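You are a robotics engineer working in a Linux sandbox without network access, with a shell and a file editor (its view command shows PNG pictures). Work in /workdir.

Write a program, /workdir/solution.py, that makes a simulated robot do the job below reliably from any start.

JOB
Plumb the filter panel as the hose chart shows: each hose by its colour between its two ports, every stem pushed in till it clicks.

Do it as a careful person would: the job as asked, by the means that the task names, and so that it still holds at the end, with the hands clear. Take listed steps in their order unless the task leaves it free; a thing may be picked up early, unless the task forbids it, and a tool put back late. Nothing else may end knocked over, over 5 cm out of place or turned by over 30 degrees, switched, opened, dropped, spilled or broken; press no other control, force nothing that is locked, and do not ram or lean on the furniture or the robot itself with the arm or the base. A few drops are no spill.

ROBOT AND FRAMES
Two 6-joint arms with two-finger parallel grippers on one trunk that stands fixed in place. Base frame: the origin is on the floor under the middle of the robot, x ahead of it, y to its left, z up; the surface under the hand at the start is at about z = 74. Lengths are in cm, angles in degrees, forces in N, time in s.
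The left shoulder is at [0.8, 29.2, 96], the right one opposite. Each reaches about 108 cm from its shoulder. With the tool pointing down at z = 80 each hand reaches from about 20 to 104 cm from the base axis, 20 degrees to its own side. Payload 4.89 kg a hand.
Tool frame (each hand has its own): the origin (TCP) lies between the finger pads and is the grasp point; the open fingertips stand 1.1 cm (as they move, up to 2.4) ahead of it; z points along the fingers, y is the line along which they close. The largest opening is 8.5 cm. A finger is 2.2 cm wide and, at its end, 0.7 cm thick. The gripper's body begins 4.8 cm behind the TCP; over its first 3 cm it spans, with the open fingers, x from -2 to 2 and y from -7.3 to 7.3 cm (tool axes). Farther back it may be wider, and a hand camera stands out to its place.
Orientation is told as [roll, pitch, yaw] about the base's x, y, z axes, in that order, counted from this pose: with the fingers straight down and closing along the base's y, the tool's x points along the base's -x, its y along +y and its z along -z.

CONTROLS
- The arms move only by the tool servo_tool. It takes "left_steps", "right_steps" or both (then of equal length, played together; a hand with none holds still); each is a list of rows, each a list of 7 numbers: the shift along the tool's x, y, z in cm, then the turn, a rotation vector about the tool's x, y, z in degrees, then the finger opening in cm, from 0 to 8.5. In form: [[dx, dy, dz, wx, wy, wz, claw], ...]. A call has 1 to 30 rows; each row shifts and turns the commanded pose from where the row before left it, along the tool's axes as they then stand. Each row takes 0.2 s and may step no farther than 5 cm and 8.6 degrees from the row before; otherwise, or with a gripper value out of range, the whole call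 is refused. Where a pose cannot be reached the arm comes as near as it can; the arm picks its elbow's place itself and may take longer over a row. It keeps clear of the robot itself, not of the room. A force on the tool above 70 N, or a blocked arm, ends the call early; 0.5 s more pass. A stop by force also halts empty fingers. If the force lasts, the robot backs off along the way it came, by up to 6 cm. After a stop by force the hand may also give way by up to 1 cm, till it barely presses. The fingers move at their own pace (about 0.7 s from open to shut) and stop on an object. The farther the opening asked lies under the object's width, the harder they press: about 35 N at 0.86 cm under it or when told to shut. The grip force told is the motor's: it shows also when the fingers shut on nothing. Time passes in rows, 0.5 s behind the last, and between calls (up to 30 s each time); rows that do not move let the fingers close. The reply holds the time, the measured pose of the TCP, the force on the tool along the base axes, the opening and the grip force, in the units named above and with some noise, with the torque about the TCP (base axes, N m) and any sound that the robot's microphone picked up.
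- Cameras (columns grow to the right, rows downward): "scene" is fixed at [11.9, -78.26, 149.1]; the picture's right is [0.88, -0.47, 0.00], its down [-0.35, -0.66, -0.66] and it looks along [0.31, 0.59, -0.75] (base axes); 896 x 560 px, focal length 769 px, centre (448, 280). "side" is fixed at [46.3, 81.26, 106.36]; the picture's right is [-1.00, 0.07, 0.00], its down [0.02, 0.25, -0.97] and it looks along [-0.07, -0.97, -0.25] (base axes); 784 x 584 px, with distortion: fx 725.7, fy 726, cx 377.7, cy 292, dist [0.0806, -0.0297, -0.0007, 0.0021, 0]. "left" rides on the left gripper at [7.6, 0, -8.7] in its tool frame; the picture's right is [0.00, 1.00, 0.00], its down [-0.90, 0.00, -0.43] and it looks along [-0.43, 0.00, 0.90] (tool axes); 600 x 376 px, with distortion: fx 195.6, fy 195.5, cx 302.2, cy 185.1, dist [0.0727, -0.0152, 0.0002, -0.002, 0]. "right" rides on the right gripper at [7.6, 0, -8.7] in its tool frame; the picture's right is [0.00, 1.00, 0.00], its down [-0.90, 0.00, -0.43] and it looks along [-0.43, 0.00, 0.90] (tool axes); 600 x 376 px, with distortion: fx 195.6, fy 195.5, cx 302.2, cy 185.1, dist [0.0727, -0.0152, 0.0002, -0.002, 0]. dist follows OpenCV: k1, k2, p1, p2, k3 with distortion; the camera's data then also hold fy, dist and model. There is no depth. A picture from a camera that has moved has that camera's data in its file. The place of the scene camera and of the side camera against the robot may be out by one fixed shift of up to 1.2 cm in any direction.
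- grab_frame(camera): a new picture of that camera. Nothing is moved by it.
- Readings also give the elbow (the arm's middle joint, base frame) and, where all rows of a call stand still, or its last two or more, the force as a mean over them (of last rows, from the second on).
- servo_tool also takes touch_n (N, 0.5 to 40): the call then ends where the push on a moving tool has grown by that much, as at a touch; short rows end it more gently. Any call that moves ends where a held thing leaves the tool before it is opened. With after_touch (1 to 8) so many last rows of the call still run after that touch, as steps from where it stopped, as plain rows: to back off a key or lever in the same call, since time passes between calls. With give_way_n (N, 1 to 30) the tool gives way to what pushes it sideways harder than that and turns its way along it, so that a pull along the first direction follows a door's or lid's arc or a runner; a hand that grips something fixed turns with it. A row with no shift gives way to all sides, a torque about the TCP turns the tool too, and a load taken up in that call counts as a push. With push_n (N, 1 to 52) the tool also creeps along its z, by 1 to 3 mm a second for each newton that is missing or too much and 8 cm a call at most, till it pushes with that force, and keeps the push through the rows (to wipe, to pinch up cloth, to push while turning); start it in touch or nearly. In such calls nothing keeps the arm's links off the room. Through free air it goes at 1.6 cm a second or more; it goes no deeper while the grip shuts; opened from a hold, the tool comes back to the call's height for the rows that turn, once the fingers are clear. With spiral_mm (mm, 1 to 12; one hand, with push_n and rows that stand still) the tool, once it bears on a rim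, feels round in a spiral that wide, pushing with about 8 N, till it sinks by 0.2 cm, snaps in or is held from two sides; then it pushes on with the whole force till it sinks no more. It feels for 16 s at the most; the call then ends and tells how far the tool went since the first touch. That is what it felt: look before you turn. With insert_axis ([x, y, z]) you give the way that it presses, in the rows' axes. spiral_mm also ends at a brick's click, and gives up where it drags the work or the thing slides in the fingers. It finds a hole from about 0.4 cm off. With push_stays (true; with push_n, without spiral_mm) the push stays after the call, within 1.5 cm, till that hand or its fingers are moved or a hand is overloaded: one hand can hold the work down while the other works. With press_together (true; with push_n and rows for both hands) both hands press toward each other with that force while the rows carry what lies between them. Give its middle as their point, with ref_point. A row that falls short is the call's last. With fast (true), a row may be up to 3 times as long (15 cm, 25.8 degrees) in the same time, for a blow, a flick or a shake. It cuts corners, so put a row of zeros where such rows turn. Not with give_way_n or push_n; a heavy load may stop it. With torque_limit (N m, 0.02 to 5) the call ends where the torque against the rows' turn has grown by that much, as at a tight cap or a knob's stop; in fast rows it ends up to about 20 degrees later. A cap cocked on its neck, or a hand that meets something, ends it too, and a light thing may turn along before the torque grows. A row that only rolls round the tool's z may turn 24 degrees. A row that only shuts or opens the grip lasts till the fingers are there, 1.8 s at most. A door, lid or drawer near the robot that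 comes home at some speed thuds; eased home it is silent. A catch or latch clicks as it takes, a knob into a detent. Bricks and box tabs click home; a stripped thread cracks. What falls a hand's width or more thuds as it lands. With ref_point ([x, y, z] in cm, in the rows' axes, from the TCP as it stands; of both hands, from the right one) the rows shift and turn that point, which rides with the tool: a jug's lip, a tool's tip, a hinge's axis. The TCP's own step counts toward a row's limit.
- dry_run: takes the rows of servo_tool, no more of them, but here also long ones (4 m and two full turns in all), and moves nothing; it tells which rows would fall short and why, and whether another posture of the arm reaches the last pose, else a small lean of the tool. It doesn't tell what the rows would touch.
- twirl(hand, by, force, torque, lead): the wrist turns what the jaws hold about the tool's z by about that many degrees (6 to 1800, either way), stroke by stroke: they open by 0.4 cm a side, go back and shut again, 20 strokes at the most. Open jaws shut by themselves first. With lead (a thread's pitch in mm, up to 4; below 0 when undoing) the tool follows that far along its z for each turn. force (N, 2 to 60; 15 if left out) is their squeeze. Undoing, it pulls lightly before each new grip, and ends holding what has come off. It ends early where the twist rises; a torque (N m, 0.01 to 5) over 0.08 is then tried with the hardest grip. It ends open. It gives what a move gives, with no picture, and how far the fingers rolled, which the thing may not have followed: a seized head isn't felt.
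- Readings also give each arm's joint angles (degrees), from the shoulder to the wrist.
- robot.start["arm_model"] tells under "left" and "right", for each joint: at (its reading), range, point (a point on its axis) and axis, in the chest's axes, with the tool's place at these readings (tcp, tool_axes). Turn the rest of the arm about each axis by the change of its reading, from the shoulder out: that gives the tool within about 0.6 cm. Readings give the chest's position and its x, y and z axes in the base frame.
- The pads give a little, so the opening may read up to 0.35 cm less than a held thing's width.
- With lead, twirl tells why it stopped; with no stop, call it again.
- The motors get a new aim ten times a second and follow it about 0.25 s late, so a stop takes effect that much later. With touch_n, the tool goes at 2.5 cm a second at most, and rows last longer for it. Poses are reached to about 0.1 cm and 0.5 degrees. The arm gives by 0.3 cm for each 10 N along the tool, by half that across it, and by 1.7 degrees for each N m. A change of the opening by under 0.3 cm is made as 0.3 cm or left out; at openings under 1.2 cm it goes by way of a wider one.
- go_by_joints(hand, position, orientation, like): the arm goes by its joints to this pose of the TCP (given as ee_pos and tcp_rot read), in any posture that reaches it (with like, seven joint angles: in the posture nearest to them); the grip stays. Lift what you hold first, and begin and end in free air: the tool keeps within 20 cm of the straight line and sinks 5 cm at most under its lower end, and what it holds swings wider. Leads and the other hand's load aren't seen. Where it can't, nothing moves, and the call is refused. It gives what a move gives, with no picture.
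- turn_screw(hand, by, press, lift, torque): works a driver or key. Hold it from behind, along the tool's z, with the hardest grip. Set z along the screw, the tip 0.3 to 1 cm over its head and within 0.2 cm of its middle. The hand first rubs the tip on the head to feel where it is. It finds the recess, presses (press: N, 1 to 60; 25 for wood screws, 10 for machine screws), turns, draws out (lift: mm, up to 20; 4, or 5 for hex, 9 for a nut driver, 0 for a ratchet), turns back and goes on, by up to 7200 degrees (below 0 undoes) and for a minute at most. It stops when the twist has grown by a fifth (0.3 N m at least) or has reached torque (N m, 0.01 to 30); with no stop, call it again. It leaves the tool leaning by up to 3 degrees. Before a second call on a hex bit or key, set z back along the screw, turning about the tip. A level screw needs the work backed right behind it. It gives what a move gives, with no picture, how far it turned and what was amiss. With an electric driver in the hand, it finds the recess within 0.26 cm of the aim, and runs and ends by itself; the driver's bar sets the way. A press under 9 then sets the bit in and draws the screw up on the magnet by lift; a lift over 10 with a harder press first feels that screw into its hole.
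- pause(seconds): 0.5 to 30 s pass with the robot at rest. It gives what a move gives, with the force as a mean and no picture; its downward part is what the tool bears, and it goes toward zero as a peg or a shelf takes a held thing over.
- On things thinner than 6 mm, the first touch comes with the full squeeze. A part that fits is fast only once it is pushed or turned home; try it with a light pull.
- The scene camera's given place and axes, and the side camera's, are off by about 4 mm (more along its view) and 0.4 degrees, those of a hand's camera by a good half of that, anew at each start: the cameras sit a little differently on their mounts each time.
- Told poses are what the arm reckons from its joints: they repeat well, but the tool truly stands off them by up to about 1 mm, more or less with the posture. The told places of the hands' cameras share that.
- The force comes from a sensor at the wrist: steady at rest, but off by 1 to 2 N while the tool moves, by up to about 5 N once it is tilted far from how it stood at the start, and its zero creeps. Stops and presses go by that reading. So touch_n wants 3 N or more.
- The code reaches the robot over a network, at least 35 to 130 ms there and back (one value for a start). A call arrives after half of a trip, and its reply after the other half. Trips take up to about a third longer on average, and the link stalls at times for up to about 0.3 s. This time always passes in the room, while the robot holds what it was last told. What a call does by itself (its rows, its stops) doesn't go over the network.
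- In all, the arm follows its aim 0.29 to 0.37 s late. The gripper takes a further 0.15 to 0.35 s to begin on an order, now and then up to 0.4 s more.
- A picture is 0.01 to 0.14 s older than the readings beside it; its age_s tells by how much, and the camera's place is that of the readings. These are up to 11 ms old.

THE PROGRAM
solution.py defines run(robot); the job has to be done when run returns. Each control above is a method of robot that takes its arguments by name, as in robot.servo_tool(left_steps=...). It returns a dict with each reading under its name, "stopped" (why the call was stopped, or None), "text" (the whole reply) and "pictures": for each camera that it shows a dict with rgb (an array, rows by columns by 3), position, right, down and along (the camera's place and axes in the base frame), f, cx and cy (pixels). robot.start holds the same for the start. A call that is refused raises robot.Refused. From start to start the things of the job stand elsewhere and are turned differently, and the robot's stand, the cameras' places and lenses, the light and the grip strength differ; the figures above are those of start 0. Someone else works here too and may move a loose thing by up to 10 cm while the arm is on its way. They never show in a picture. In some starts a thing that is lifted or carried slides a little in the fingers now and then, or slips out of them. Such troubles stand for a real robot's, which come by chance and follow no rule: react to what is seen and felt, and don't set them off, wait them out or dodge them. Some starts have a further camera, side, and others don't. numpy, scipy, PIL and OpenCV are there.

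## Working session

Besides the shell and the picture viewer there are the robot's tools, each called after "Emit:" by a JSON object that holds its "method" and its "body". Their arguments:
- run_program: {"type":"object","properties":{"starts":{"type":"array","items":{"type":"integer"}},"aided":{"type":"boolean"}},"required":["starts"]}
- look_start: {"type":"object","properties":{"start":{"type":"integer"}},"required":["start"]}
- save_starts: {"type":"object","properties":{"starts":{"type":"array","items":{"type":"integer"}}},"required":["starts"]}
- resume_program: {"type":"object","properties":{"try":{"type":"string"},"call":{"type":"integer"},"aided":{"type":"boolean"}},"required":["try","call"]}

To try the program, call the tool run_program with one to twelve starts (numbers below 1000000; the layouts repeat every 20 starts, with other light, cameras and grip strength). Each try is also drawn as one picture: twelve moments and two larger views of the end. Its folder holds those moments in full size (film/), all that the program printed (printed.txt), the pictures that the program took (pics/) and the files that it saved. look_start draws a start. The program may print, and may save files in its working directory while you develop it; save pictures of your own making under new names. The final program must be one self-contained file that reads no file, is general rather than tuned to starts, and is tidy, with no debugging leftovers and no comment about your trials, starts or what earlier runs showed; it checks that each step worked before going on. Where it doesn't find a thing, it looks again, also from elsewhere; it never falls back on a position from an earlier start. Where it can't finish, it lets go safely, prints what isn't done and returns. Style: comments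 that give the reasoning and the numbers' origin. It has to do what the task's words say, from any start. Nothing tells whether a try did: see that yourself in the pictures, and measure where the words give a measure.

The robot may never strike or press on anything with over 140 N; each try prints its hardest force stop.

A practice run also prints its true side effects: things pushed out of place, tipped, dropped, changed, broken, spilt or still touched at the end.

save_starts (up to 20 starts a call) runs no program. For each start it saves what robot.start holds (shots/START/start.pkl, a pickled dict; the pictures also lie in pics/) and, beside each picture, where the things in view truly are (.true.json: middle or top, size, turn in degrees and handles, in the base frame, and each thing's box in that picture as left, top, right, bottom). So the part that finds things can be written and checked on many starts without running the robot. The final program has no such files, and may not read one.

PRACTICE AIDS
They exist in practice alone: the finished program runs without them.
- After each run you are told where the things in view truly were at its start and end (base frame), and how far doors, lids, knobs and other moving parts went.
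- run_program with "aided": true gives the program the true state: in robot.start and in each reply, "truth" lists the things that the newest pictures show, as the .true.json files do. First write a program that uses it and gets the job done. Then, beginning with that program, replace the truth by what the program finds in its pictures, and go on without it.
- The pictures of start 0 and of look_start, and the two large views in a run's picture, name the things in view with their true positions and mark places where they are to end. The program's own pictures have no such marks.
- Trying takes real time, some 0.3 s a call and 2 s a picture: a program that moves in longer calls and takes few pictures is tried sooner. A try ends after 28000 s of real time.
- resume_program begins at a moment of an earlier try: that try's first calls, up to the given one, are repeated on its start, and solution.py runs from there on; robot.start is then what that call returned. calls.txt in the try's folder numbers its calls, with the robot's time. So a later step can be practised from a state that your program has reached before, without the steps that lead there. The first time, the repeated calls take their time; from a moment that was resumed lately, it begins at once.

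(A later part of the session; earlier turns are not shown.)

```bash
cd /workdir; cat src/d_panel.py src/e_chart.py src/f_room.py
```

```text
# --------------------------------------------------------------------------------------------------------- the panel
class Panel:
    """The panel's place (x, y, z of its frame's origin, and yaw)."""

    def __init__(self, place):
        self.place = np.array(place, float)
        self.origin, self.yaw, self.axes = self.place[:3], self.place[3], about_z(self.place[3])
        self.table = self.origin[2] - PORT_HEIGHT

    def to_base(self, points):
        return np.asarray(points, float) @ self.axes.T + self.origin

    def to_panel(self, points):
        return (np.asarray(points, float) - self.origin) @ self.axes

    def port(self, name):
        return self.to_base([*PORTS[name], 0])


def bore_contrast(grey, step):
    """How much darker (log ratio) each spot of a top view is than the darkest part of a ring round it.

    An empty port is a dark bore of 0.33 cm radius in a flat top of 0.7 cm radius."""
    level = cv2.GaussianBlur(np.log(grey + 12), (0, 0), 0.12 / step)
    ring = [cv2.warpAffine(level, np.float32([[1, 0, x], [0, 1, y]]), level.shape[::-1], borderMode=cv2.BORDER_REPLICATE)
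            for x, y, _ in heading(np.arange(0., 360, 45)) * 0.68 / step]
    return np.min(ring, 0) - level


def search_panel(view, height):
    """The place where the pattern of the ports fits a picture best, and the mean contrast of the bores there."""
    step = 0.15
    grid = level_grid([58, 0, height], (38, 50), step)
    contrast = np.clip(bore_contrast(view.sample(view.rgb.mean(2, dtype=np.float32), grid), step), 0, 0.4)
    contrast = cv2.GaussianBlur(cv2.dilate(contrast, np.ones((5, 5))), (0, 0), 2)     # allows for the camera's error
    found = []
    for yaw in np.arange(-35., 36):
        offsets = np.round(PORT_GRID @ about_z(yaw).T / step).astype(int)
        score = sum(np.roll(contrast, (-i, -j), (0, 1)) for i, j, _ in offsets) / len(offsets)
        best = np.unravel_index(score.argmax(), score.shape)
        found.append((score[best], *grid[best], yaw))
    score, *place = max(found)
    return Panel(place), score


def find_bore(view, expected, reach):
    """The pixel of a port's bore within reach of the expected point, or None. Views flatter than 37 degrees and
    the rows that the fingers may cover are not used."""
    if not view.shows(expected) or unit(view.centre - expected)[2] < 0.6:
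        return None
    step = 0.05
    grid = level_grid(expected, (reach + 1, reach + 1), step)
    grey = view.sample(view.rgb.mean(2, dtype=np.float32), grid)
    contrast = bore_contrast(grey, step) * (np.linalg.norm(grid - expected, axis=-1) < reach)
    darkest = np.unravel_index(contrast.argmax(), contrast.shape)
    if contrast[darkest] < 0.15:
        return None
    middle = grid[darkest]
    for _ in range(3):
        radius = np.linalg.norm(grid - middle, axis=-1)
        rim = np.percentile(grey[(radius > 0.5) & (radius < 0.7)], 20)
        weight = np.clip(0.7 * rim + 0.3 * grey[darkest] - grey, 0, None) * (radius < 0.55)
        if not weight.any():
            return None
        middle = np.tensordot(weight, grid, 2) / weight.sum()
    return view.pixel(middle)


def fit_panel(pictures, panel, mount, free_mount):
    """Fit the panel's place, and if asked the camera's mount, to the bores seen in one hand's pictures.

    Returns panel, mount, the number of sightings that agree and their rms error in pixels."""
    # Spreads: the told mounting errors; the panel may slide and turn, but it stands on the table.
    spread = np.r_[np.repeat([0.25, np.radians(0.25)], 3) * (1 if free_mount else 1e-3), 1, 1, 0.03, 1]
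    x = expected = np.r_[mount, panel.place]
    for reach in (1.0, 0.6, 0.4):
        ports = Panel(x[6:]).to_base(PORT_GRID)
        seen = [[(i, pixel) for i, port in enumerate(ports) if (pixel := find_bore(View(p, x[:6]), port, reach)) is not None]
                for p in pictures]
        seen = [(p, [i for i, _ in s], np.array([pixel for _, pixel in s])) for p, s in zip(pictures, seen) if s]
        if sum(len(indices) for _, indices, _ in seen) < 3:
            return panel, mount, 0, np.inf

        def errors(x):
            ports = Panel(x[6:]).to_base(PORT_GRID)
            return np.concatenate([View(p, x[:6]).pixel(ports[indices]) - pixels for p, indices, pixels in seen])

        x = least_squares(lambda x: np.r_[errors(x).ravel() / 0.4, (x - expected) / spread], x, loss='soft_l1', x_scale=spread).x
    error = np.linalg.norm(errors(x), axis=1)
    good = error < 1.5
    return Panel(x[6:]), x[:6], int(good.sum()), float(np.sqrt(np.sum(error[good] ** 2) / max(good.sum(), 1)))



# --------------------------------------------------------------------------------------------------------- the chart
# The chart is an A3 sheet on an easel. On it, u runs from the middle to the left and v from the lower edge upward.
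# It shows the panel from above; each port is a circle of 1.7 cm radius. All measured in a rectified picture.
CHART_SIZE, CHART_LEAN, CHART_FOOT = (42., 29.7), 30., 1.5      # width and height; lean; lower edge above the table
CHART_PORTS = {name: np.array([0.95 * y, 14.7 + 1.14 * x]) for name, (x, y) in PORTS.items()}


def chart_points(places, spots):
    """Where spots (u, v) of the sheet lie for each place of the chart (x, y, z of its lower edge's middle, and yaw)."""
    places, spots, lean = np.asarray(places)[..., None, :], np.asarray(spots, float), np.radians(CHART_LEAN)
    upward = heading(places[..., 3]) * np.sin(lean) + UP * np.cos(lean)
    return places[..., :3] + spots[..., :1] * heading(places[..., 3] + 90) + spots[..., 1:] * upward


def search_chart(views, panel):
    """The chart's place behind the panel, and how well it fits. The landmarks are the black and the blue cartridge of
    its drawing, 3.7 cm wide, each with white circles at its ends."""
    rows = (6.7, 11, 12.5, 17, 18.5, 22.7)
    inside = [(u, v) for u in (-1.45, 1.45) for v in rows]
    outside = [(u, v) for u in (-2.3, 2.3) for v in rows] + [(u, v) for u in (-1, 1) for v in (5.5, 23.9)]
    circles = [(u, v + up) for v in (8.3, 21.1) for u, up in ((-1.25, 0.5), (1.25, -0.5), (0, -1.25), (0, 1.25))]
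    spots = np.array(inside + outside + circles)
    weights = np.concatenate([np.full(len(part), weight / len(part)) for part, weight in ((inside, 1), (outside, -0.5), (circles, -0.5))])

    def fit(places):
        marks = [np.mean([np.minimum(view.sample(view.tint(colour), chart_points(places, spots + [CHART_PORTS[port][0], 0])) @ weights, 1)
                          for view in views], 0) for colour, port in (('black', 'CARBON IN'), ('blue', 'MEMBRANE IN'))]
        return (np.min(marks, 0) + np.mean(marks, 0)) / 2

    feet = panel.to_base(level_grid([27, 0, CHART_FOOT - PORT_HEIGHT], (16, 22), 0.7)).reshape(-1, 3)
    guesses = [np.c_[feet, np.full(len(feet), panel.yaw + yaw)] for yaw in np.arange(-35, 36, 7.)]
    best = np.vstack(guesses)[np.concatenate([fit(places) for places in guesses]).argmax()]
    place = best + climb(lambda offsets, _: fit(best + offsets), [0.5, 0.5, 0.2, 4], 12)
    return place, fit(place)


def drawn_line(first, second):
    """Spots along the line between two ports, outside their circles. The chart leads a line that would run through
    a third port of the same row round it, 2.9 cm to the outside."""
    a, b = CHART_PORTS[first], CHART_PORTS[second]
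    if a[1] == b[1] and abs(a[0] - b[0]) > 8:
        return np.linspace(a + 2.4 * unit(b - a), b + 2.4 * unit(a - b), 20) + [0, 2.9 * np.sign(a[1] - CHART_PORTS['PURE'][1])]
    return np.linspace(a + 2.2 * unit(b - a), b + 2.2 * unit(a - b), 20)


def read_chart(views, place):
    """The chart's lines as (colour, port, port). A line is a stripe that stands out in its colour from the paper
    0.8 cm to both sides for most of its length; the clearest ones are taken first, and no port has two."""
    found = []
    for first, second in combinations(PORTS, 2):
        line = drawn_line(first, second)
        across = unit(line[-1] - line[0])[::-1] * [1, -1]
        points = chart_points(place, line + (np.arange(-0.3, 0.31, 0.15)[:, None] + [0, -0.8, 0.8])[..., None, None] * across)
        for colour in COLOURS:
            tints = np.array([view.sample(view.tint(colour), points) for view in views])
            clear = np.percentile(tints[:, :, 0] - tints[:, :, 1:].max(2), 40, axis=-1).max()
            found.append((clear * (0.3 if colour == 'black' else 1), colour, first, second))        # colours are dark too
    lines = []
    for clear, colour, first, second in sorted(found, reverse=True):
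        if clear > 0.15 and not any(port in line for line in lines for port in (first, second)):
            lines.append((colour, first, second))
    return lines


# ------------------------------------------------------------------------------------------- room for the hand to move
NO_LOAD = np.empty((0, 4))


def gripper_spheres(opening):
    """The gripper as spheres (x, y, z, radius) in the tool frame, after the robot's description and its pictures."""
    half, tip = opening / 2, 2.4 - 1.3 * (opening / 8.5) ** 2
    side = [(x, half + 0.35, tip - back, 0.35) for x in (-0.75, 0.75) for back in (0.35, 1.4, 2.6)]
    side += [(0, half + 1.2, tip - 4.2, 1.2), (0, 0.6 * half + 3, -4, 1.4), (0, 0.2 * half + 4.9, -7, 1.6),
             (0, 0.5 * half + 1, -4.5, 2), (-4.3, 1, -9.7, 1.3), (-4.3, 1, -11.5, 1.3)]
    middle = [(0, 0, -7.5, 3), (0, 0, -12.5, 3.9), (0, 0, -16, 4), (0, 0, -20, 4.2), (8.1, 0, -10, 1.8), (5.5, 0, -11.5, 1.5)]
    return np.array(side + [(x, -y, z, r) for x, y, z, r in side] + middle)


def arch(a, b):
    """Points along a hose that rises from the ports a and b. It keeps its tight bend, so its legs lean together
    up to a height of 14 cm."""
    rise = np.linspace(0, 1, 16)[:, None]
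    inward = 0.9 * np.clip(1.4 * rise - 0.4, 0, 1) ** 1.3
    return np.vstack([port + ((a + b) / 2 - port) * inward + 14 * UP * rise for port in (a, b)])


class Room:
    """What the hands must keep clear of."""

    def __init__(self, arms):
        self.arms = arms
        self.panel = None
        self.chart = None               # middle of its lower edge and yaw
        self.standing = {}              # link -> points along its hose, in the panel frame

    def including(self, link, line):
        """The room as it would be with the link's hose along this line."""
        room = copy(self)
        room.standing = {**self.standing, link: self.panel.to_panel(line)}
        return room

    def distance(self, points):
        """From each point to the nearest obstacle. What is not yet located is assumed to fill all its likely room."""
        table = self.panel.table if self.panel else NOMINAL_TABLE
        distance = np.min([points[..., 2] - table, box_distance(points, (-50, -60, 0), (16, 60, 81)),        # own stand
                           box_distance(points, (-50, -25, 0), (9, 25, 104))], 0)                            # and trunk
        if self.panel is None:
            return np.minimum(distance, points[..., 2] - table - 22)
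        local = self.panel.to_panel(points)
        if self.chart is None:
            distance = np.minimum(distance, box_distance(local, (19, -36, -9), (50, 36, 19)))
        else:
            across, upward = chart_points(self.chart, np.eye(2)) - self.chart[:3]
            on_sheet = (points - self.chart[:3]) @ np.c_[across, upward, np.cross(across, upward)]
            half, height = CHART_SIZE[0] / 2, CHART_SIZE[1]
            distance = np.minimum(distance, box_distance(on_sheet, (-half, -3, -0.5), (half, height, 14)))   # with its easel
        plate = np.array([PLATE[0], PLATE[1], PLATE[2] - PORT_HEIGHT])
        distance = np.minimum(distance, box_distance(local, plate * [-1, -1, 2], plate))
        near = np.all(np.abs(local) < [22, 34, 26], -1)
        local, nearest = local[near], distance[near]
        for y, height, radius in CARTRIDGES:
            nearest = np.minimum(nearest, segment_distance(local, np.array([-5.8, y, height]), np.array([5.8, y, height])) - radius)
        posts = np.vstack([PORT_GRID - UP * depth for depth in np.arange(1.15, 6.2, 0.8)])
        nearest = np.minimum(nearest, cKDTree(posts).query(local)[0] - POST_RADIUS)
        if self.standing:
            nearest = np.minimum(nearest, cKDTree(np.vstack(list(self.standing.values()))).query(local)[0] - 0.6)
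        distance[near] = nearest
        return distance

    def gaps(self, arm, joints, load, opening):
        """For each row of joint angles, the room round each sphere of gripper, load, wrist and forearm.

        The room that the joints have left counts too, 4 degrees as 1 cm. A hose that is not held upright sags."""
        tcp, axes, links, _ = arm.forward(joints)
        spheres = np.vstack([gripper_spheres(arm.opening if opening is None else opening), load])
        links = np.concatenate([links[:, 3:], (links[:, 2:3] + 3 * links[:, 3:4]) / 4, (links[:, 2:3] + links[:, 3:4]) / 2], 1)
        centres = np.concatenate([links, tcp[:, None] + spheres[:, :3] @ axes.transpose(0, 2, 1)], 1)
        other = self.arms[arm is self.arms[0]]
        distance = np.min([self.distance(centres)] + [segment_distance(centres, *link) - 11 for link in other.resting_links], 0)
        gaps = distance - np.r_[np.full(links.shape[1], 6.5), spheres[:, 3]]
        if len(load):
            gaps[:, -len(load):] -= 2 * np.linalg.norm((axes @ unit(load[0, :3] - load[1, :3]))[:, :2], axis=1, keepdims=True)
        downward = 80 - angle_between(axes[:, :, 2], -UP)
        return np.c_[gaps, np.c_[np.minimum(joints - arm.limits[:, 0], arm.limits[:, 1] - joints), downward] / 4]

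    def pose_gaps(self, arm, poses, load, opening):
        joints, found = arm.inverse(poses)
        return np.where(found[:, None], self.gaps(arm, joints, load, opening), -99.)

    def clearance(self, arm, poses, load=NO_LOAD, opening=None):
        return self.pose_gaps(arm, poses, load, opening).min(1)

    def crowding(self, arm, poses, load=NO_LOAD, opening=None):
        """A cost for each pose that grows as parts come within 2 cm of something; infinite for an overlap."""
        gaps = self.pose_gaps(arm, poses, load, opening)
        return np.where(gaps.min(1) > -0.3, np.sum(np.maximum(2 - gaps, 0) ** 2, 1), np.inf)

    def route(self, arm, goal, load=NO_LOAD):
        """A path of poses through free air to the goal, or None.

        The joints go straight from stop to stop. The stops lie above or behind both ends, and scattered between them.
        Legs are checked only when they are part of the shortest route so far. Each part has to keep 1 cm of room, or
        what it has at the ends; less than 3 cm costs extra."""
        ends = np.array([arm.pose, goal])
        stops = [shifted(pose, rise * UP - back * tool_axes(pose[3:])[:, 2]) for pose in ends
                 for rise, back in ((3, 0), (8, 0), (15, 0), (22, 0), (0, 5), (4, 8), (10, 12))]
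        stops, found = arm.inverse(np.vstack([ends, stops]))
        if not found[:2].all():
            return None
        needed = np.minimum(self.gaps(arm, stops[:2], load, None).min(0) - 0.3, 1)
        random = np.random.default_rng(0)
        stops = stops[found]
        pairs, share = stops[random.integers(len(stops), size=(2, 150))], random.random((150, 1))
        scattered = pairs[0] * share + pairs[1] * (1 - share) + random.normal(size=(150, 6)) * [10, 10, 14, 20, 20, 15]
        stops = np.vstack([stops, scattered[self.gaps(arm, scattered, load, None).min(1) > 3][:30]])
        costs = 2 + np.linalg.norm((stops[:, None] - stops) * [0.5, 0.5, 0.4, 0.2, 0.2, 0.15], axis=-1)
        legs = {}
        for _ in range(150):
            previous = dijkstra(costs, indices=0, return_predecessors=True)[1]
            chain = [1]
            while chain[0] > 0:
                chain.insert(0, previous[chain[0]])
            if chain[0] < 0:
                break
            fresh = [leg for leg in zip(chain, chain[1:]) if leg not in legs]
            if not fresh:
                return paced(arm, *(np.concatenate(part) for part in zip(*(legs[leg] for leg in zip(chain, chain[1:])))))
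            for i, j in fresh:
                joints = np.linspace(stops[i], stops[j], 3 + int(costs[i, j] / 0.7))[1:]
                gaps = self.gaps(arm, joints, load, None)
                legs[i, j] = joints, gaps[:, :-7].min(1)
                costs[i, j] += 0.4 * np.sum(np.maximum(3 - legs[i, j][1], 0) ** 2) if np.all(gaps >= needed) else np.inf
        return None


def paced(arm, joints, room):
    """The poses of the rows along a line of joint angles. The arm cuts corners at speed, so it is slow in tight places."""
    tcp, axes, _, _ = arm.forward(joints)
    turns = np.degrees(Rotation.from_matrix(axes[:-1].transpose(0, 2, 1) @ axes[1:]).magnitude())
    rows = np.maximum(np.linalg.norm(np.diff(tcp, axis=0), axis=1) / 4.4, turns / 7.5) / np.clip(0.35 + room[1:] / 8, 0.45, 1)
    rows = np.r_[0, np.cumsum(rows)]
    tcp, axes, _, _ = arm.forward(np.column_stack([np.interp(np.linspace(0, rows[-1], int(rows[-1]) + 2), rows, angles) for angles in joints.T]))
    return np.c_[tcp, tool_angles(axes)]
```

```bash
cd /workdir; cat src/g_plugs.py src/h_hoses.py src/i_plans.py
```

```text
# ---------------------------------------------------------------------------------------------------- finding plugs
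class Plug:
    """A plug's middle and its axis, which points toward the stem's tip."""

    def __init__(self, colour, middle, axis, score=0.):
        self.colour, self.middle, self.axis, self.score = colour, np.array(middle, float), unit(axis), score
        self.tip, self.root = self.middle + self.axis * PLUG_LENGTH / 2, self.middle - self.axis * PLUG_LENGTH / 2
        self.body = self.root + self.axis * BODY_LENGTH / 2


# A plug's outline as points: place along the axis from its middle, place across it, the outward direction along and
# across, the radius of the round end that an oblique view adds there, and the part that the point belongs to.
SIDES, ENDS, TUBE, STEM, COLLAR = range(5)
SHOULDER = PLUG_LENGTH / 2 - STEM_LENGTH
BLUR = 0.05                             # a strong colour spreads this far over its edge in a picture
OUTLINE = np.array(
    [(s, side * BODY_RADIUS, 0, side, 0, SIDES) for s in (-1.75, -1.3, -0.8, -0.3, 0.15) for side in (-1, 1)]
    + [(s, side * 0.45, out, 0, 0.45, ENDS) for s, out in ((SHOULDER, 1), (-PLUG_LENGTH / 2, -1)) for side in (-1, 1)]
    + [(s, side * TUBE_RADIUS, 0, side, 0, TUBE) for s in (-2.7, -3.2) for side in (-1, 1)]
    + [(s, side * STEM_RADIUS, 0, side, 0, STEM) for s in (1.2, 1.7) for side in (-1, 1)]
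    + [(PLUG_LENGTH / 2, 0, 1, 0, 0.25, STEM), (SHOULDER, 0, -1, 0, -0.2, COLLAR)])


def outline_contrast(views, colour, middles, axes, gap):
    """For each guess of a plug's pose, the mean step in tint across each part of its outline, over the views that
    show it. The tint is sampled this gap inside and outside the edge."""
    along, across, out_along, out_across, rim, part = OUTLINE.T
    along, across = along + BLUR * out_along, across + BLUR * out_across
    weights = (part[:, None] == np.arange(5)) / np.bincount(part.astype(int))
    total, count = np.zeros((len(middles), 5)), np.zeros((len(middles), 1))
    for view in views:
        seen = view.shows(middles + 2 * axes) & view.shows(middles - 2 * axes)
        middle, axis = middles[seen, None], axes[seen, None]
        ray = unit(middle - view.centre)
        sideways = unit(np.cross(axis, ray))
        onward, slant = np.cross(ray, sideways), np.abs(np.sum(axis * ray, -1, keepdims=True))
        edge = middle + along[:, None] * axis + across[:, None] * sideways + (rim * out_along)[:, None] * slant * onward
        outward = gap * (out_along[:, None] * onward + out_across[:, None] * sideways)
        if seen.any():
            pairs = np.stack([edge - outward, edge + outward])
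            inside, outside = np.concatenate([view.sample(view.tint(colour), pairs[:, :, part < STEM]),
                                              view.sample(view.tint('white'), pairs[:, :, part >= STEM])], 2)
            total[seen] += (inside - outside) @ weights
            count[seen] += 1
    return total / np.maximum(count, 1)


def plug_likeness(contrast):
    """About 1 for a plug in plain view. It is low unless the body's sides and ends, collar and tube are all there."""
    needed = np.min(contrast[:, [SIDES, ENDS, COLLAR, TUBE]] * [1, 1.3, 1.2, 2.5], 1)
    return 0.5 * needed + contrast @ [0.1, 0.15, 0.05, 0.15, 0.05]


def fit_plug(views, guess, shift, turn, penalty=None):
    """Move a plug to where its outline fits the views best, going from coarse edges to fine ones.

    shift and turn are the spreads of the search along and about the base's axes; penalty weighs unlikely poses."""
    gaps = np.r_[np.full(3, 0.32), np.linspace(0.3, 0.13, 9)]

    def moved(offsets):
        return guess.middle + offsets[..., :3], Rotation.from_rotvec(offsets[..., 3:], degrees=True).apply(guess.axis)

    def fit(offsets, number):
        contrast = outline_contrast(views, guess.colour, *moved(offsets), gaps[number])
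        return contrast @ [1, 0.4, 0.3, 0.15, 0] - (penalty(*moved(offsets)) if penalty else 0)

    middle, axis = moved(climb(fit, np.r_[np.ones(3) * shift, np.ones(3) * turn], len(gaps)))
    score = plug_likeness(outline_contrast(views, guess.colour, middle[None], axis[None], 0.32))[0]
    return Plug(guess.colour, middle, axis, score)


def mean_seen(views, points, measure):
    """The mean of measure(view) over the views that show each point; 0 where none does."""
    seen = np.array([view.shows(points) for view in views])
    return np.sum(seen * np.array([measure(view) for view in views]), 0) / np.maximum(seen.sum(0), 1)


def search_plugs(views, colour, places, axes, penalty, most):
    """The plugs of a colour whose bodies are at some of the places with about one of the axes, best first.

    A patch of the colour as thick as a body, with something much whiter a stem's distance away, is worth a full test."""
    def thickness(view):
        width = 2 * BODY_RADIUS * view.focal[0] / np.median(np.linalg.norm(places - view.centre, axis=1))
        core = cv2.erode(cv2.GaussianBlur(view.tint(colour), (0, 0), width / 8), np.ones((max(int(width / 3), 1),) * 2))
        return np.minimum(view.sample(cv2.morphologyEx(core, cv2.MORPH_TOPHAT, np.ones((int(3.5 * width) | 1,) * 2)), places), 0.8)

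    def stem_contrast(view):
        body, stem, tube = view.sample(view.tint('white'), bodies + np.array([0, 2.1, -2.1])[:, None, None] * axes)
        return np.minimum(stem - np.maximum(body, tube), 0.8)

    thick = mean_seen(views, places, thickness)
    spots = np.argsort(-thick)[:min(np.sum(thick > 0.3), 12000)]
    if len(spots) == 0:
        return []
    bodies, thick, axes = np.repeat(places[spots], len(axes), 0), np.repeat(thick[spots], len(axes)), np.tile(axes, (len(spots), 1))
    promising = np.argsort(-mean_seen(views, bodies, stem_contrast) - thick)[:15000]
    bodies, axes = bodies[promising], axes[promising]
    middles = bodies + axes * STEM_LENGTH / 2
    score = plug_likeness(outline_contrast(views, colour, middles, axes, 0.32))
    plugs = []
    for _ in range(most):
        best = score.argmax()
        if score[best] < 0.3:
            break
        plug = fit_plug(views, Plug(colour, middles[best], axes[best]), 0.25, 7, penalty)
        score[np.linalg.norm(bodies - bodies[best], axis=1) < 1] = 0
        score[segment_distance(bodies, plug.root, plug.middle) < 1] = 0
        if plug.score > 0.3 and all(np.linalg.norm(plug.body - other.body) > 1.1 for other in plugs):
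            plugs.append(plug)
    return sorted(plugs, key=lambda plug: -plug.score)


# ---------------------------------------------------------------------------------------------------- finding hoses
HALF_STEPS = 24
TRACE_STEP = TUBE_LENGTH / 2 / HALF_STEPS


class Hose:
    """A loose hose: its plugs and the middle line of its tube from the first plug's root on."""

    def __init__(self, plugs, tube, score):
        self.plugs, self.tube, self.score, self.colour = plugs, tube, score, plugs[0].colour
        ends = [np.linspace(plug.tip, plug.root, 8) for plug in plugs]
        self.line = np.vstack([ends[0], tube] + [end[::-1] for end in ends[1:]])
        radii = [STEM_RADIUS] * 3 + [BODY_RADIUS] * 5
        self.radii = np.array(radii + [TUBE_RADIUS] * len(tube) + radii[::-1] * (len(plugs) - 1))
        self.turning = np.sum(wrapped(np.diff(azimuth(np.diff(tube, axis=0)))))     # to the left, from the first plug


def tube_likeness(views, colour, points, directions):
    total, count = np.zeros(len(points)), np.zeros(len(points))
    for view in views:
        sideways = unit(np.cross(directions, points - view.centre))
        tint = view.sample(view.streaks(colour), points + np.array([0, -0.2, 0.2, -0.65, 0.65])[:, None, None] * sideways)
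        seen = view.shows(points)
        total += seen * np.minimum([0.4, 0.3, 0.3, -0.2, -0.2] @ tint, 1)
        count += seen
    return np.where(count > 0, total / np.maximum(count, 1), 0.2)


def first_in_cell(coordinates, count):
    """Marks the first few rows that fall into each unit cell."""
    cells = np.round(coordinates) @ 257. ** np.arange(coordinates.shape[1])
    order = np.argsort(cells, kind='stable')
    marks = np.zeros(len(cells), bool)
    marks[order] = np.arange(len(cells)) - np.searchsorted(cells[order], cells[order]) < count
    return marks


def trace_tube(views, plug, table, steps):
    """Follow the tube from a plug's root (beam search in space; it bends smoothly, and it rests on the table if it can).

    Returns the likely paths, best first, with their last directions and their mean scores."""
    turns = np.radians([(a, b) for a in (-26, -16, -7, 0, 7, 16, 26) for b in (-9, 0, 9)])
    stiffness = turns ** 2 @ [0.8, 1.5]
    paths, directions, scores = plug.root[None, None], -plug.axis[None], np.zeros(1)
    for _ in range(steps):
        left = unit(np.cross(UP, directions + [1e-6, 0, 0]))
        directions = unit(directions[:, None] + turns[:, :1] * left[:, None]
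                          + turns[:, 1:] * np.cross(directions, left)[:, None]).reshape(-1, 3)
        points = np.repeat(paths[:, -1], len(turns), 0) + TRACE_STEP * directions
        height = points[:, 2] - table - TUBE_RADIUS
        scores = ((scores[:, None] - stiffness).ravel() + tube_likeness(views, plug.colour, points, directions)
                  - 0.02 * np.clip(height, 0, 2) - np.maximum(-height, 0))
        kept = np.argsort(-scores)[:np.sum(scores > scores.max() - 5)]
        kept = kept[first_in_cell(np.c_[points / 0.35, directions / 0.25][kept], 1)]
        kept = kept[first_in_cell(np.c_[points / 2, directions][kept], 15)][:300]     # one branch must not crowd others out
        paths = np.concatenate([paths[kept // len(turns)], points[kept, None]], 1)
        directions, scores = directions[kept], scores[kept]
    return paths, directions, scores / steps


def search_hoses(views, colour, places, table):
    """The hoses of one colour that lie at some of the places: pairs of plugs whose traces meet head on."""
    def unrest(middles, axes):          # most plugs lie flat on the table, and none lies under it
        height = middles[:, 2] - 0.8 * axes[:, 2] - table - BODY_RADIUS
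        return 0.1 * np.abs(height) + 0.5 * np.maximum(-height, 0) + 0.3 * np.abs(axes[:, 2])

    plugs = [plug for plug in search_plugs(views, colour, places, heading(np.arange(0., 360, 15)), unrest, 12) if plug.score > 0.5]
    halves = [(plug, *trace_tube(views, plug, table, HALF_STEPS)) for plug in plugs]
    traced = []
    for (plug, paths, directions, scores), (other, others, backward, other_scores) in combinations(halves, 2):
        miss = np.linalg.norm(paths[:, None, -1] - others[:, -1], axis=-1) + angle_between(directions[:, None], -backward) / 60
        rating = np.where(miss < 1.6, (scores[:, None] + other_scores) / 2 - 0.1 * miss, 0)
        i, j = np.unravel_index(rating.argmax(), rating.shape)
        if rating[i, j] > 0.3:
            traced.append(Hose([plug, other], np.vstack([paths[i, :-1], (paths[i, -1] + others[j, -1]) / 2, others[j, -2::-1]]), rating[i, j]))
    hoses = []
    for hose in sorted(traced, key=lambda hose: -hose.score - 0.3 * min(plug.score for plug in hose.plugs)):
        if not any(plug in other.plugs for other in hoses for plug in hose.plugs):
            hoses.append(hose)
    return hoses



def search_hanging(views, guess, anchor, table):
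    """The free plug of a hose that is seated at the anchor, and how sure that is (about 1 in plain view).

    It is nearly always close to the guess, but it may have been pushed aside. A real plug has its tube rising from it."""
    def oddness(middles, axes):
        miss = np.sum(((middles - guess.middle) / [0.8, 0.8, 0.5]) ** 2, -1) + (angle_between(axes, guess.axis) / 8) ** 2
        return 0.25 * miss / (miss + 4)

    places = np.vstack([level_grid(anchor + UP * z, (7, 7), 0.25).reshape(-1, 3) for z in np.arange(-3.5, 3.5, 0.3)])
    places = places[np.linalg.norm(places[:, :2] - anchor[:2], axis=1) > 1.5]
    axes = unit(np.vstack([-UP] + [heading(np.arange(0., 360, 45)) * lean - UP for lean in (0.2, 0.45)]))
    plugs = [fit_plug(views, guess, 0.3, 4, oddness), *search_plugs(views, guess.colour, places, axes, oddness, 6)]
    ratings = [(plug.score + trace_tube(views, plug, table, 12)[2][0]) / 2 - oddness(plug.middle, plug.axis) for plug in plugs]
    print('   cands', [(round(float(r), 2), round(float(p.score), 2), (p.middle - guess.middle).round(1).tolist()) for r, p in zip(ratings, plugs)][:4])
    return plugs[int(np.argmax(ratings))], max(ratings)


# ----------------------------------------------------------------------------------------------------------- planning
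OPEN = 3.0                              # leaves 0.8 cm on each side of a plug, and passes the other plug 4 cm away
PAD_CORNER = np.array([-1.1, 0., 2.4])  # the corner of the closed finger pads that is farthest from the camera
# A hose with one plug upright, measured in pictures: (outward, upward) from that plug's shoulder to the other's tip.
HANGING = np.array([(0, 1.3), (0, 2.6), (0.1, 4), (0.2, 5.4), (0.4, 6.8), (0.6, 8.2), (0.9, 9.6), (1.2, 11), (1.6, 12.3),
                    (2.3, 13.5), (3.4, 14.2), (4.7, 14), (5.7, 13.1), (6.2, 11.8), (6.3, 10.4), (6, 9), (5.6, 7.6), (5.2, 6.2),
                    (4.7, 4.8), (4.2, 3.4), (3.7, 2), (3.3, 0.7), (3.1, -0.3), (2.9, -1.35), (2.7, -2.4), (2.5, -3.4)])
OWN_LEG = 10                            # so many of these points lie above the upright plug


class Hold:
    """How a plug sits in the fingers: its tip, its axis and the side that the hand is on, in the tool frame.

    The fingers lie at a slant to the plug, so that the tube passes the gripper's body. The pads reach 0.55 cm past
    the plug's axis, which just clears the table, and stay 2.9 cm behind its tip, which just clears a port."""

    def __init__(self, slant=33., depth=0.55, setback=2.9):
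        self.slant = slant
        sine, cosine = np.sin(np.radians(slant)), np.cos(np.radians(slant))
        self.axis, self.side = np.array([sine, 0., cosine]), np.array([cosine, 0., -sine])
        self.tip = PAD_CORNER + setback * self.axis + depth * self.side

    def pose(self, tip, axis, side):
        """The hand's pose with the plug's tip and axis as given and the hand toward that side of it."""
        across = unit(np.cross(axis, side))
        angles = tool_angles(np.c_[axis, np.cross(across, axis), across] @ [self.axis, self.side, np.cross(self.axis, self.side)])
        return pose_with(self.tip, tip, angles)

    def upright(self, tip, yaw):
        """The pose with the plug pointing down. The hand then leans toward the azimuth yaw + 180."""
        return self.pose(tip, -UP, -heading(yaw))

    def load(self, hang):
        """The hose as spheres, with its other plug toward the tool's +y (hang 1) or -y (hang -1)."""
        line = self.tip - (HANGING[:, 1:] + STEM_LENGTH) * self.axis + HANGING[:, :1] * [0, hang, 0]
        return np.c_[line, np.where(np.abs(HANGING[:, 1]) < 2, BODY_RADIUS, TUBE_RADIUS) + 0.3]


DEEP_HOLD = Hold(depth=1.1)             # for a hanging plug, where no table is in the pads' way


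def hanging_line(anchor, out):
    return anchor + HANGING[:, :1] * out + HANGING[:, 1:] * UP


def hanging_plug(colour, anchor, out):
    root, _, middle, _, tip = hanging_line(anchor, out)[-5:]
    return Plug(colour, middle, tip - root)


class Link:
    """One line of the chart, and the ports of it that have their plug."""

    def __init__(self, colour, *ports):
        self.colour, self.ports, self.seated, self.failures = colour, ports, [], 0

    def __str__(self):
        return f'{self.colour} hose {self.ports[0]} - {self.ports[1]}'

    def other(self, port):
        return self.ports[self.ports[0] == port]


def before_grasp(grasp, distance):
    """The pose from which the hand comes at a hanging plug: from its side and a little from above."""
    return shifted(grasp, distance * unit(tool_axes(grasp[3:]) @ (DEEP_HOLD.side - 0.3 * DEEP_HOLD.axis)))


def plan_second_end(room, arm, link, plug, port):
    """How to bring the plug that hangs from this port to the link's other one: cost, grasp and carrying poses.

    The plug is taken from outside and swung round the seated one, and the hand turns along to spare the hose a twist."""
    anchor, goal = room.panel.port(port), room.panel.port(link.other(port))
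    hold, out, onward = DEEP_HOLD, plug.tip - anchor, goal - anchor
    room = room.including(link, hanging_line(anchor, 0 * UP)[:OWN_LEG])
    grasps = np.array([hold.pose(plug.tip, plug.axis, heading(azimuth(out) + aside)) for aside in np.arange(-75, 76, 15)])
    grasp_costs = room.crowding(arm, [before_grasp(grasp, distance) for grasp in grasps for distance in (0, 3, 6)], opening=OPEN)
    grasp_costs = grasp_costs.reshape(-1, 3) @ [1, 0.5, 0.5] + np.linspace(-2, 2, 11) ** 2
    yaws = np.arange(-180., 180, 15)
    seat_costs = room.crowding(arm, [hold.upright(goal - UP * STEM_LENGTH, yaw) for yaw in yaws], opening=OPEN)
    options = []
    for i in np.argsort(grasp_costs)[:3]:
        for swing in (azimuth(onward) - azimuth(out)) % 360 + np.array([0, -360]):
            twists = wrapped(yaws - grasps[i, 5] - 0.65 * swing)
            costs = grasp_costs[i] + seat_costs + (twists / 30) ** 2 + (swing / 90) ** 2
            for j in [j for j in np.argsort(costs)[:2] if costs[j] < np.inf]:
                reach = np.linspace(np.linalg.norm(out[:2]) + 1, np.linalg.norm(onward), 9) + 2 * np.sin(np.linspace(0, np.pi, 9))
                tips = anchor + reach[:, None] * heading(azimuth(out) + np.linspace(0, swing, 9)) + 2.5 * UP
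                turns = np.linspace(0, 0.65 * swing + twists[j], 9)
                options.append((costs[j], grasps[i], [hold.upright(tip, yaw) for tip, yaw in zip(tips, grasps[i, 5] + turns)]))
    if not options:
        return np.inf, None, None
    poses = np.vstack([[grasp, *carry] for _, grasp, carry in options])
    carrying = room.crowding(arm, poses, hold.load(0)[:4], 2 * BODY_RADIUS).reshape(-1, 10)[:, 1:].mean(1)
    carrying[np.abs(np.diff(arm.inverse(poses)[0][:, 5].reshape(-1, 10))).max(1) > 180] = np.inf        # through the wrist's stop
    return min([(cost + extra, grasp, carry) for (cost, grasp, carry), extra in zip(options, carrying)], key=lambda plan: plan[0])


def plan_first_end(room, arms, link, hold):
    """The ways to seat a hose's first plug as (cost, arm, port, yaw, hang), cheapest first. The other plug must hang
    freely, and one of the arms must be able to take it from there to its port."""
    ways = []
    yaws = room.panel.yaw + np.arange(-150., 151, 15)
    for port in link.ports:
        anchor = room.panel.port(port)
        poses = [hold.upright(anchor + UP * rise, yaw) for yaw in yaws for rise in (-STEM_LENGTH, 3, 8)]
        for hang in (1, -1):
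            costs = {arm: room.crowding(arm, poses, hold.load(hang), OPEN).reshape(-1, 3).sum(1) for arm in arms}
            for i in [i for i in np.argsort(np.min(list(costs.values()), 0))[:6] if any(costs[arm][i] < np.inf for arm in arms)]:
                hanging = hanging_plug(link.colour, anchor, heading(yaws[i] + 90 * hang))
                second = min(plan_second_end(room, arm, link, hanging, port)[0] for arm in arms)
                ways += [(costs[arm][i] + second, arm, port, yaws[i], hang) for arm in arms]
    return sorted([way for way in ways if way[0] < np.inf], key=lambda way: way[0])


def plan_views(room, arm, link, target, count):
    """Poses that show a hanging plug from well different sides, with nothing before it and little right behind it."""
    yaws = np.arange(-180., 180, 15)
    poses = np.array([camera_pose(target, distance, pitch, yaw) for yaw in yaws for pitch in (-28, -40, -52) for distance in (22, 28)])
    rays = unit(target - np.array([point_of(pose, CAMERA) for pose in poses]))
    without = room.including(link, hanging_line(room.panel.port(link.seated[0]), 0 * UP)[:OWN_LEG])
    before, behind = (without.distance(target + rays[:, None] * steps[:, None]).min(1) for steps in (np.arange(-16., -1), np.arange(1., 4.5, 0.7)))
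    costs = (room.crowding(arm, poses) + 10 * np.maximum(1.5 - before, 0) ** 2 + 2 * np.maximum(1 - behind, 0) ** 2
             + np.tile([0, 1], len(poses) // 2) + ((arm.inverse(poses)[0][:, 5] - arm.read('joint angles')[-1]) / 150) ** 2 + 9 * (room.clearance(arm, poses) < 1.5))
    for _ in range(count):
        best = costs.argmin()
        if costs[best] < np.inf:
            yield poses[best]
        costs += (np.maximum(75 - angle_between(rays, rays[best]), 0) / 20) ** 2
```

```bash
cd /workdir/dev; cat dbg.py logs.py seats.py res.py ed.py; ls ../runs/030_start2
```

```text
import pickle, time, sys, traceback
_run = run
class Spy:
    """Logs every call; keeps the truth away from the program."""
    def __init__(s, robot):
        s.r, s.log, s.Refused = robot, [], robot.Refused
        s.start = {k: v for k, v in robot.start.items() if k != 'truth'}
    def __getattr__(s, name):
        def call(**k):
            rep = getattr(s.r, name)(**k)
            f = sys._getframe(1); chain = []
            while f and f.f_code.co_name != 'run':
                if not f.f_code.co_name.startswith('<') and f.f_code.co_name not in ('servo', 'follow', 'move', '_go2', 'lean'): chain.append(f.f_code.co_name)
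                f = f.f_back
            e = {a: b for a, b in rep.items() if a not in ('pictures', 'text')}
            e.update(call=name, args=k, chain='/'.join(chain[::-1][1:]), n=len(s.log) + 1, real=time.time())
            if name == 'grab_frame': e['pic'] = {a: b for a, b in rep['pictures'][k['camera']].items() if a != 'rgb'}
            s.log.append(e)
            return {a: b for a, b in rep.items() if a != 'truth'}
        return call
_made = []
_init = Plumber.__init__
def _init2(self, robot): _init(self, robot); _made.append(self)
Plumber.__init__ = _init2
_fails = []
_go = Plumber.go
def _go2(self, arm, pose, load=NO_LOAD):
    t = time.time(); ok = _go(self, arm, pose, load)
    if not ok: _fails.append(dict(n=len(_spy.log), arm=arm.name, start=arm.pose, goal=pose, load=load, opening=arm.opening, standing=list(self.room.standing.values())))
    return ok
Plumber.go = _go2
_print = print
_lines = []
def print(*a):
    _lines.append(f'[{len(_spy.log)}] ' + ' '.join(map(str, a)))
    if not str(a[0]).startswith(' ') and not VERBOSE_OFF: _print(_lines[-1])
VERBOSE_OFF = False
def run(robot):
    global _spy
    _spy = spy = Spy(robot); t = time.time()
    try: _run(spy)
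    except Exception as e:
        _lines.append(traceback.format_exc()); _print('CRASH', len(spy.log), repr(e)[:200])
    finally:
        p = _made[0]
        pickle.dump(dict(log=spy.log, start={k: v for k, v in robot.start.items() if k != 'pictures'}, mounts={a.name: a.mount for a in p.arms},
                         panel=p.panel and p.panel.place, chart=p.room.chart, fails=_fails), open('log.pkl', 'wb'))
        open('lines.txt', 'w').write('\n'.join(_lines) + '\n'); _print('real', round(time.time() - t))
from lib import *
import pickle, json, glob, time, os
from mont import mont
np.set_printoptions(linewidth=200, suppress=True, precision=2)
class Run:
    def __init__(s, name):
        s.dir = f'/workdir/runs/{name}'; s.__dict__.update(pickle.load(open(s.dir + '/log.pkl', 'rb')))
        s.P = Panel(s.panel); s.pics = [e for e in s.log if 'pic' in e]
        s.files = sorted(f for f in glob.glob(s.dir + '/pics/*.png') if not os.path.basename(f).startswith('000_'))
        for e, f in zip(s.pics, s.files): e['file'] = f
    def view(s, e):
        if isinstance(e, int): e = s.log[e - 1]
        return View(dict(e['pic'], rgb=np.ascontiguousarray(cv2.imread(e['file'])[..., ::-1])), s.mounts.get(e['args']['camera'], np.zeros(6)))
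    def pose(s, e, arm): return np.r_[e[arm + '_ee_pos'], e[arm + '_tcp_rot']]
def draw_plug(im, v, p, k=1, col=(0, 255, 0), off=(0, 0)):
    for q in (p.tip, p.middle + SHOULDER * p.axis, p.root): cv2.circle(im, tuple((((v.pixel(q) - off) + .5) * k).astype(int)), 2, col, -1)
def show(name, a=0, b=None, skip=('look_round',)):
    r = Run(name)
    for e in r.log[a - 1 if a else 0:b]:
        if any(k in e['chain'] for k in skip) or e['call']=='dry_run': continue
        if 'pic' in e: print(e['n'], e['chain'][-30:], os.path.basename(e['file']), [(t['centre'], t['tilt']) for t in e.get('truth', []) if 'plug' in t['name'] and t['centre'][2] > 75.5][:6]); continue
        h = [k for k in e['args'] if k.endswith('_steps')][0][:-6]
        o = {k: v for k, v in e['args'].items() if k in ('push_n', 'spiral_mm', 'touch_n')}
        print(e['n'], e['chain'][-30:], h[0], len(e['args'][h + '_steps']), o or '', f"t={e['t']:.1f}", r.pose(e, h), 'F', np.round(e[h + '_ft_force']), 'w', e[h + '_grip_width'], e.get('heard') or '', (e['stopped'] or '')[28:110])
if __name__ == '__main__':
    import sys; show(sys.argv[1], *map(int, sys.argv[2:]))
from logs import *
import sys
def inhand(r,e,last,h,hold):
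    pose=r.pose(last,h); A=tool_axes(pose[3:]); mid=point_of(pose,hold.tip-2.1*hold.axis)
    T=[t for t in e.get('truth',[]) if 'plug' in t['name'] and np.linalg.norm(np.array(t['centre'])-mid)<2]
    if not T: return '   -   '
    t=min(T,key=lambda t:np.linalg.norm(np.array(t['centre'])-mid)); d=(np.array(t['centre'])-mid)@A
    return f"({d@hold.axis:+.1f} {d@hold.side:+.1f} {d[1]:+.1f} {t['tilt']}°)"
for name in sys.argv[1:]:
    r=Run(name); L=open(r.dir+'/lines.txt').read().split('\n'); print(name, 'grip', max(e.get('left_gripper_force',0) for e in r.log))
    line=''; last=None
    for e in r.log:
        if 'pic' not in e and e['call']!='dry_run': last=e
        c=e['chain']
        if 'pic' in e and ('close_on' in c or c in ('first_end/look',) or 'seat' in c):
            h=e['args']['camera']; hold=DEEP_HOLD if 'second' in c else Hold()
            if 'close_on' in c:
                if line: print(line)
                line=f"{e['n']:4d} {h[0]} {'B' if 'second' in c else 'A'} w{last[h+'_grip_width']:.2f}"
            line+=' '+inhand(r,e,last,h,hold)
        for l in L:
            if l.startswith(f"[{e['n']}] ") and any(k in l for k in ('feel','push','shoulder')):
                w=l.split(']',1)[1]; line+=' '+w.split()[0][0]+w[w.index('['):w.index(']')+1].replace('  ',' ')+('*' if 'snap' in w else '')
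            if l.startswith(f"[{e['n']}] ") and l.split(']',1)[1][1]!=' ': line+=' !'+l.split(':')[-1]
    print(line)


import pickle
def restore(robot, name):
    d = pickle.load(open(f'/workdir/runs/{name}/log.pkl', 'rb'))
    class R:
        start = d['start']; Refused = robot.Refused
        def __getattr__(s, k): return getattr(robot, k)
    p = Plumber(R())
    p.room.panel, p.room.chart = Panel(d['panel']), d['chart']
    rep = robot.servo_tool(left_steps=None) if False else robot.pause(seconds=0.5)
    for a in p.arms:
        a.mount = d['mounts'][a.name]; a.reading = rep; a.yaw = float(a.read('tcp_rot')[2])
    return p
def sub(f,*pairs):
    f='/workdir/src/'+f if '/' not in f else f
    s=open(f).read()
    for a,b in pairs:
        assert s.count(a)>=1,(f,a)
        s=s.replace(a,b)
    open(f,'w').write(s)
def between(f,a,b,new):
    f='/workdir/src/'+f if '/' not in f else f
    s=open(f).read(); i=s.index(a); j=s.index(b,i) if b else len(s)
    open(f,'w').write(s[:i]+new+s[j:])
calls.txt
film
film.png
lines.txt
log.pkl
pics
printed.txt
solution.py
```

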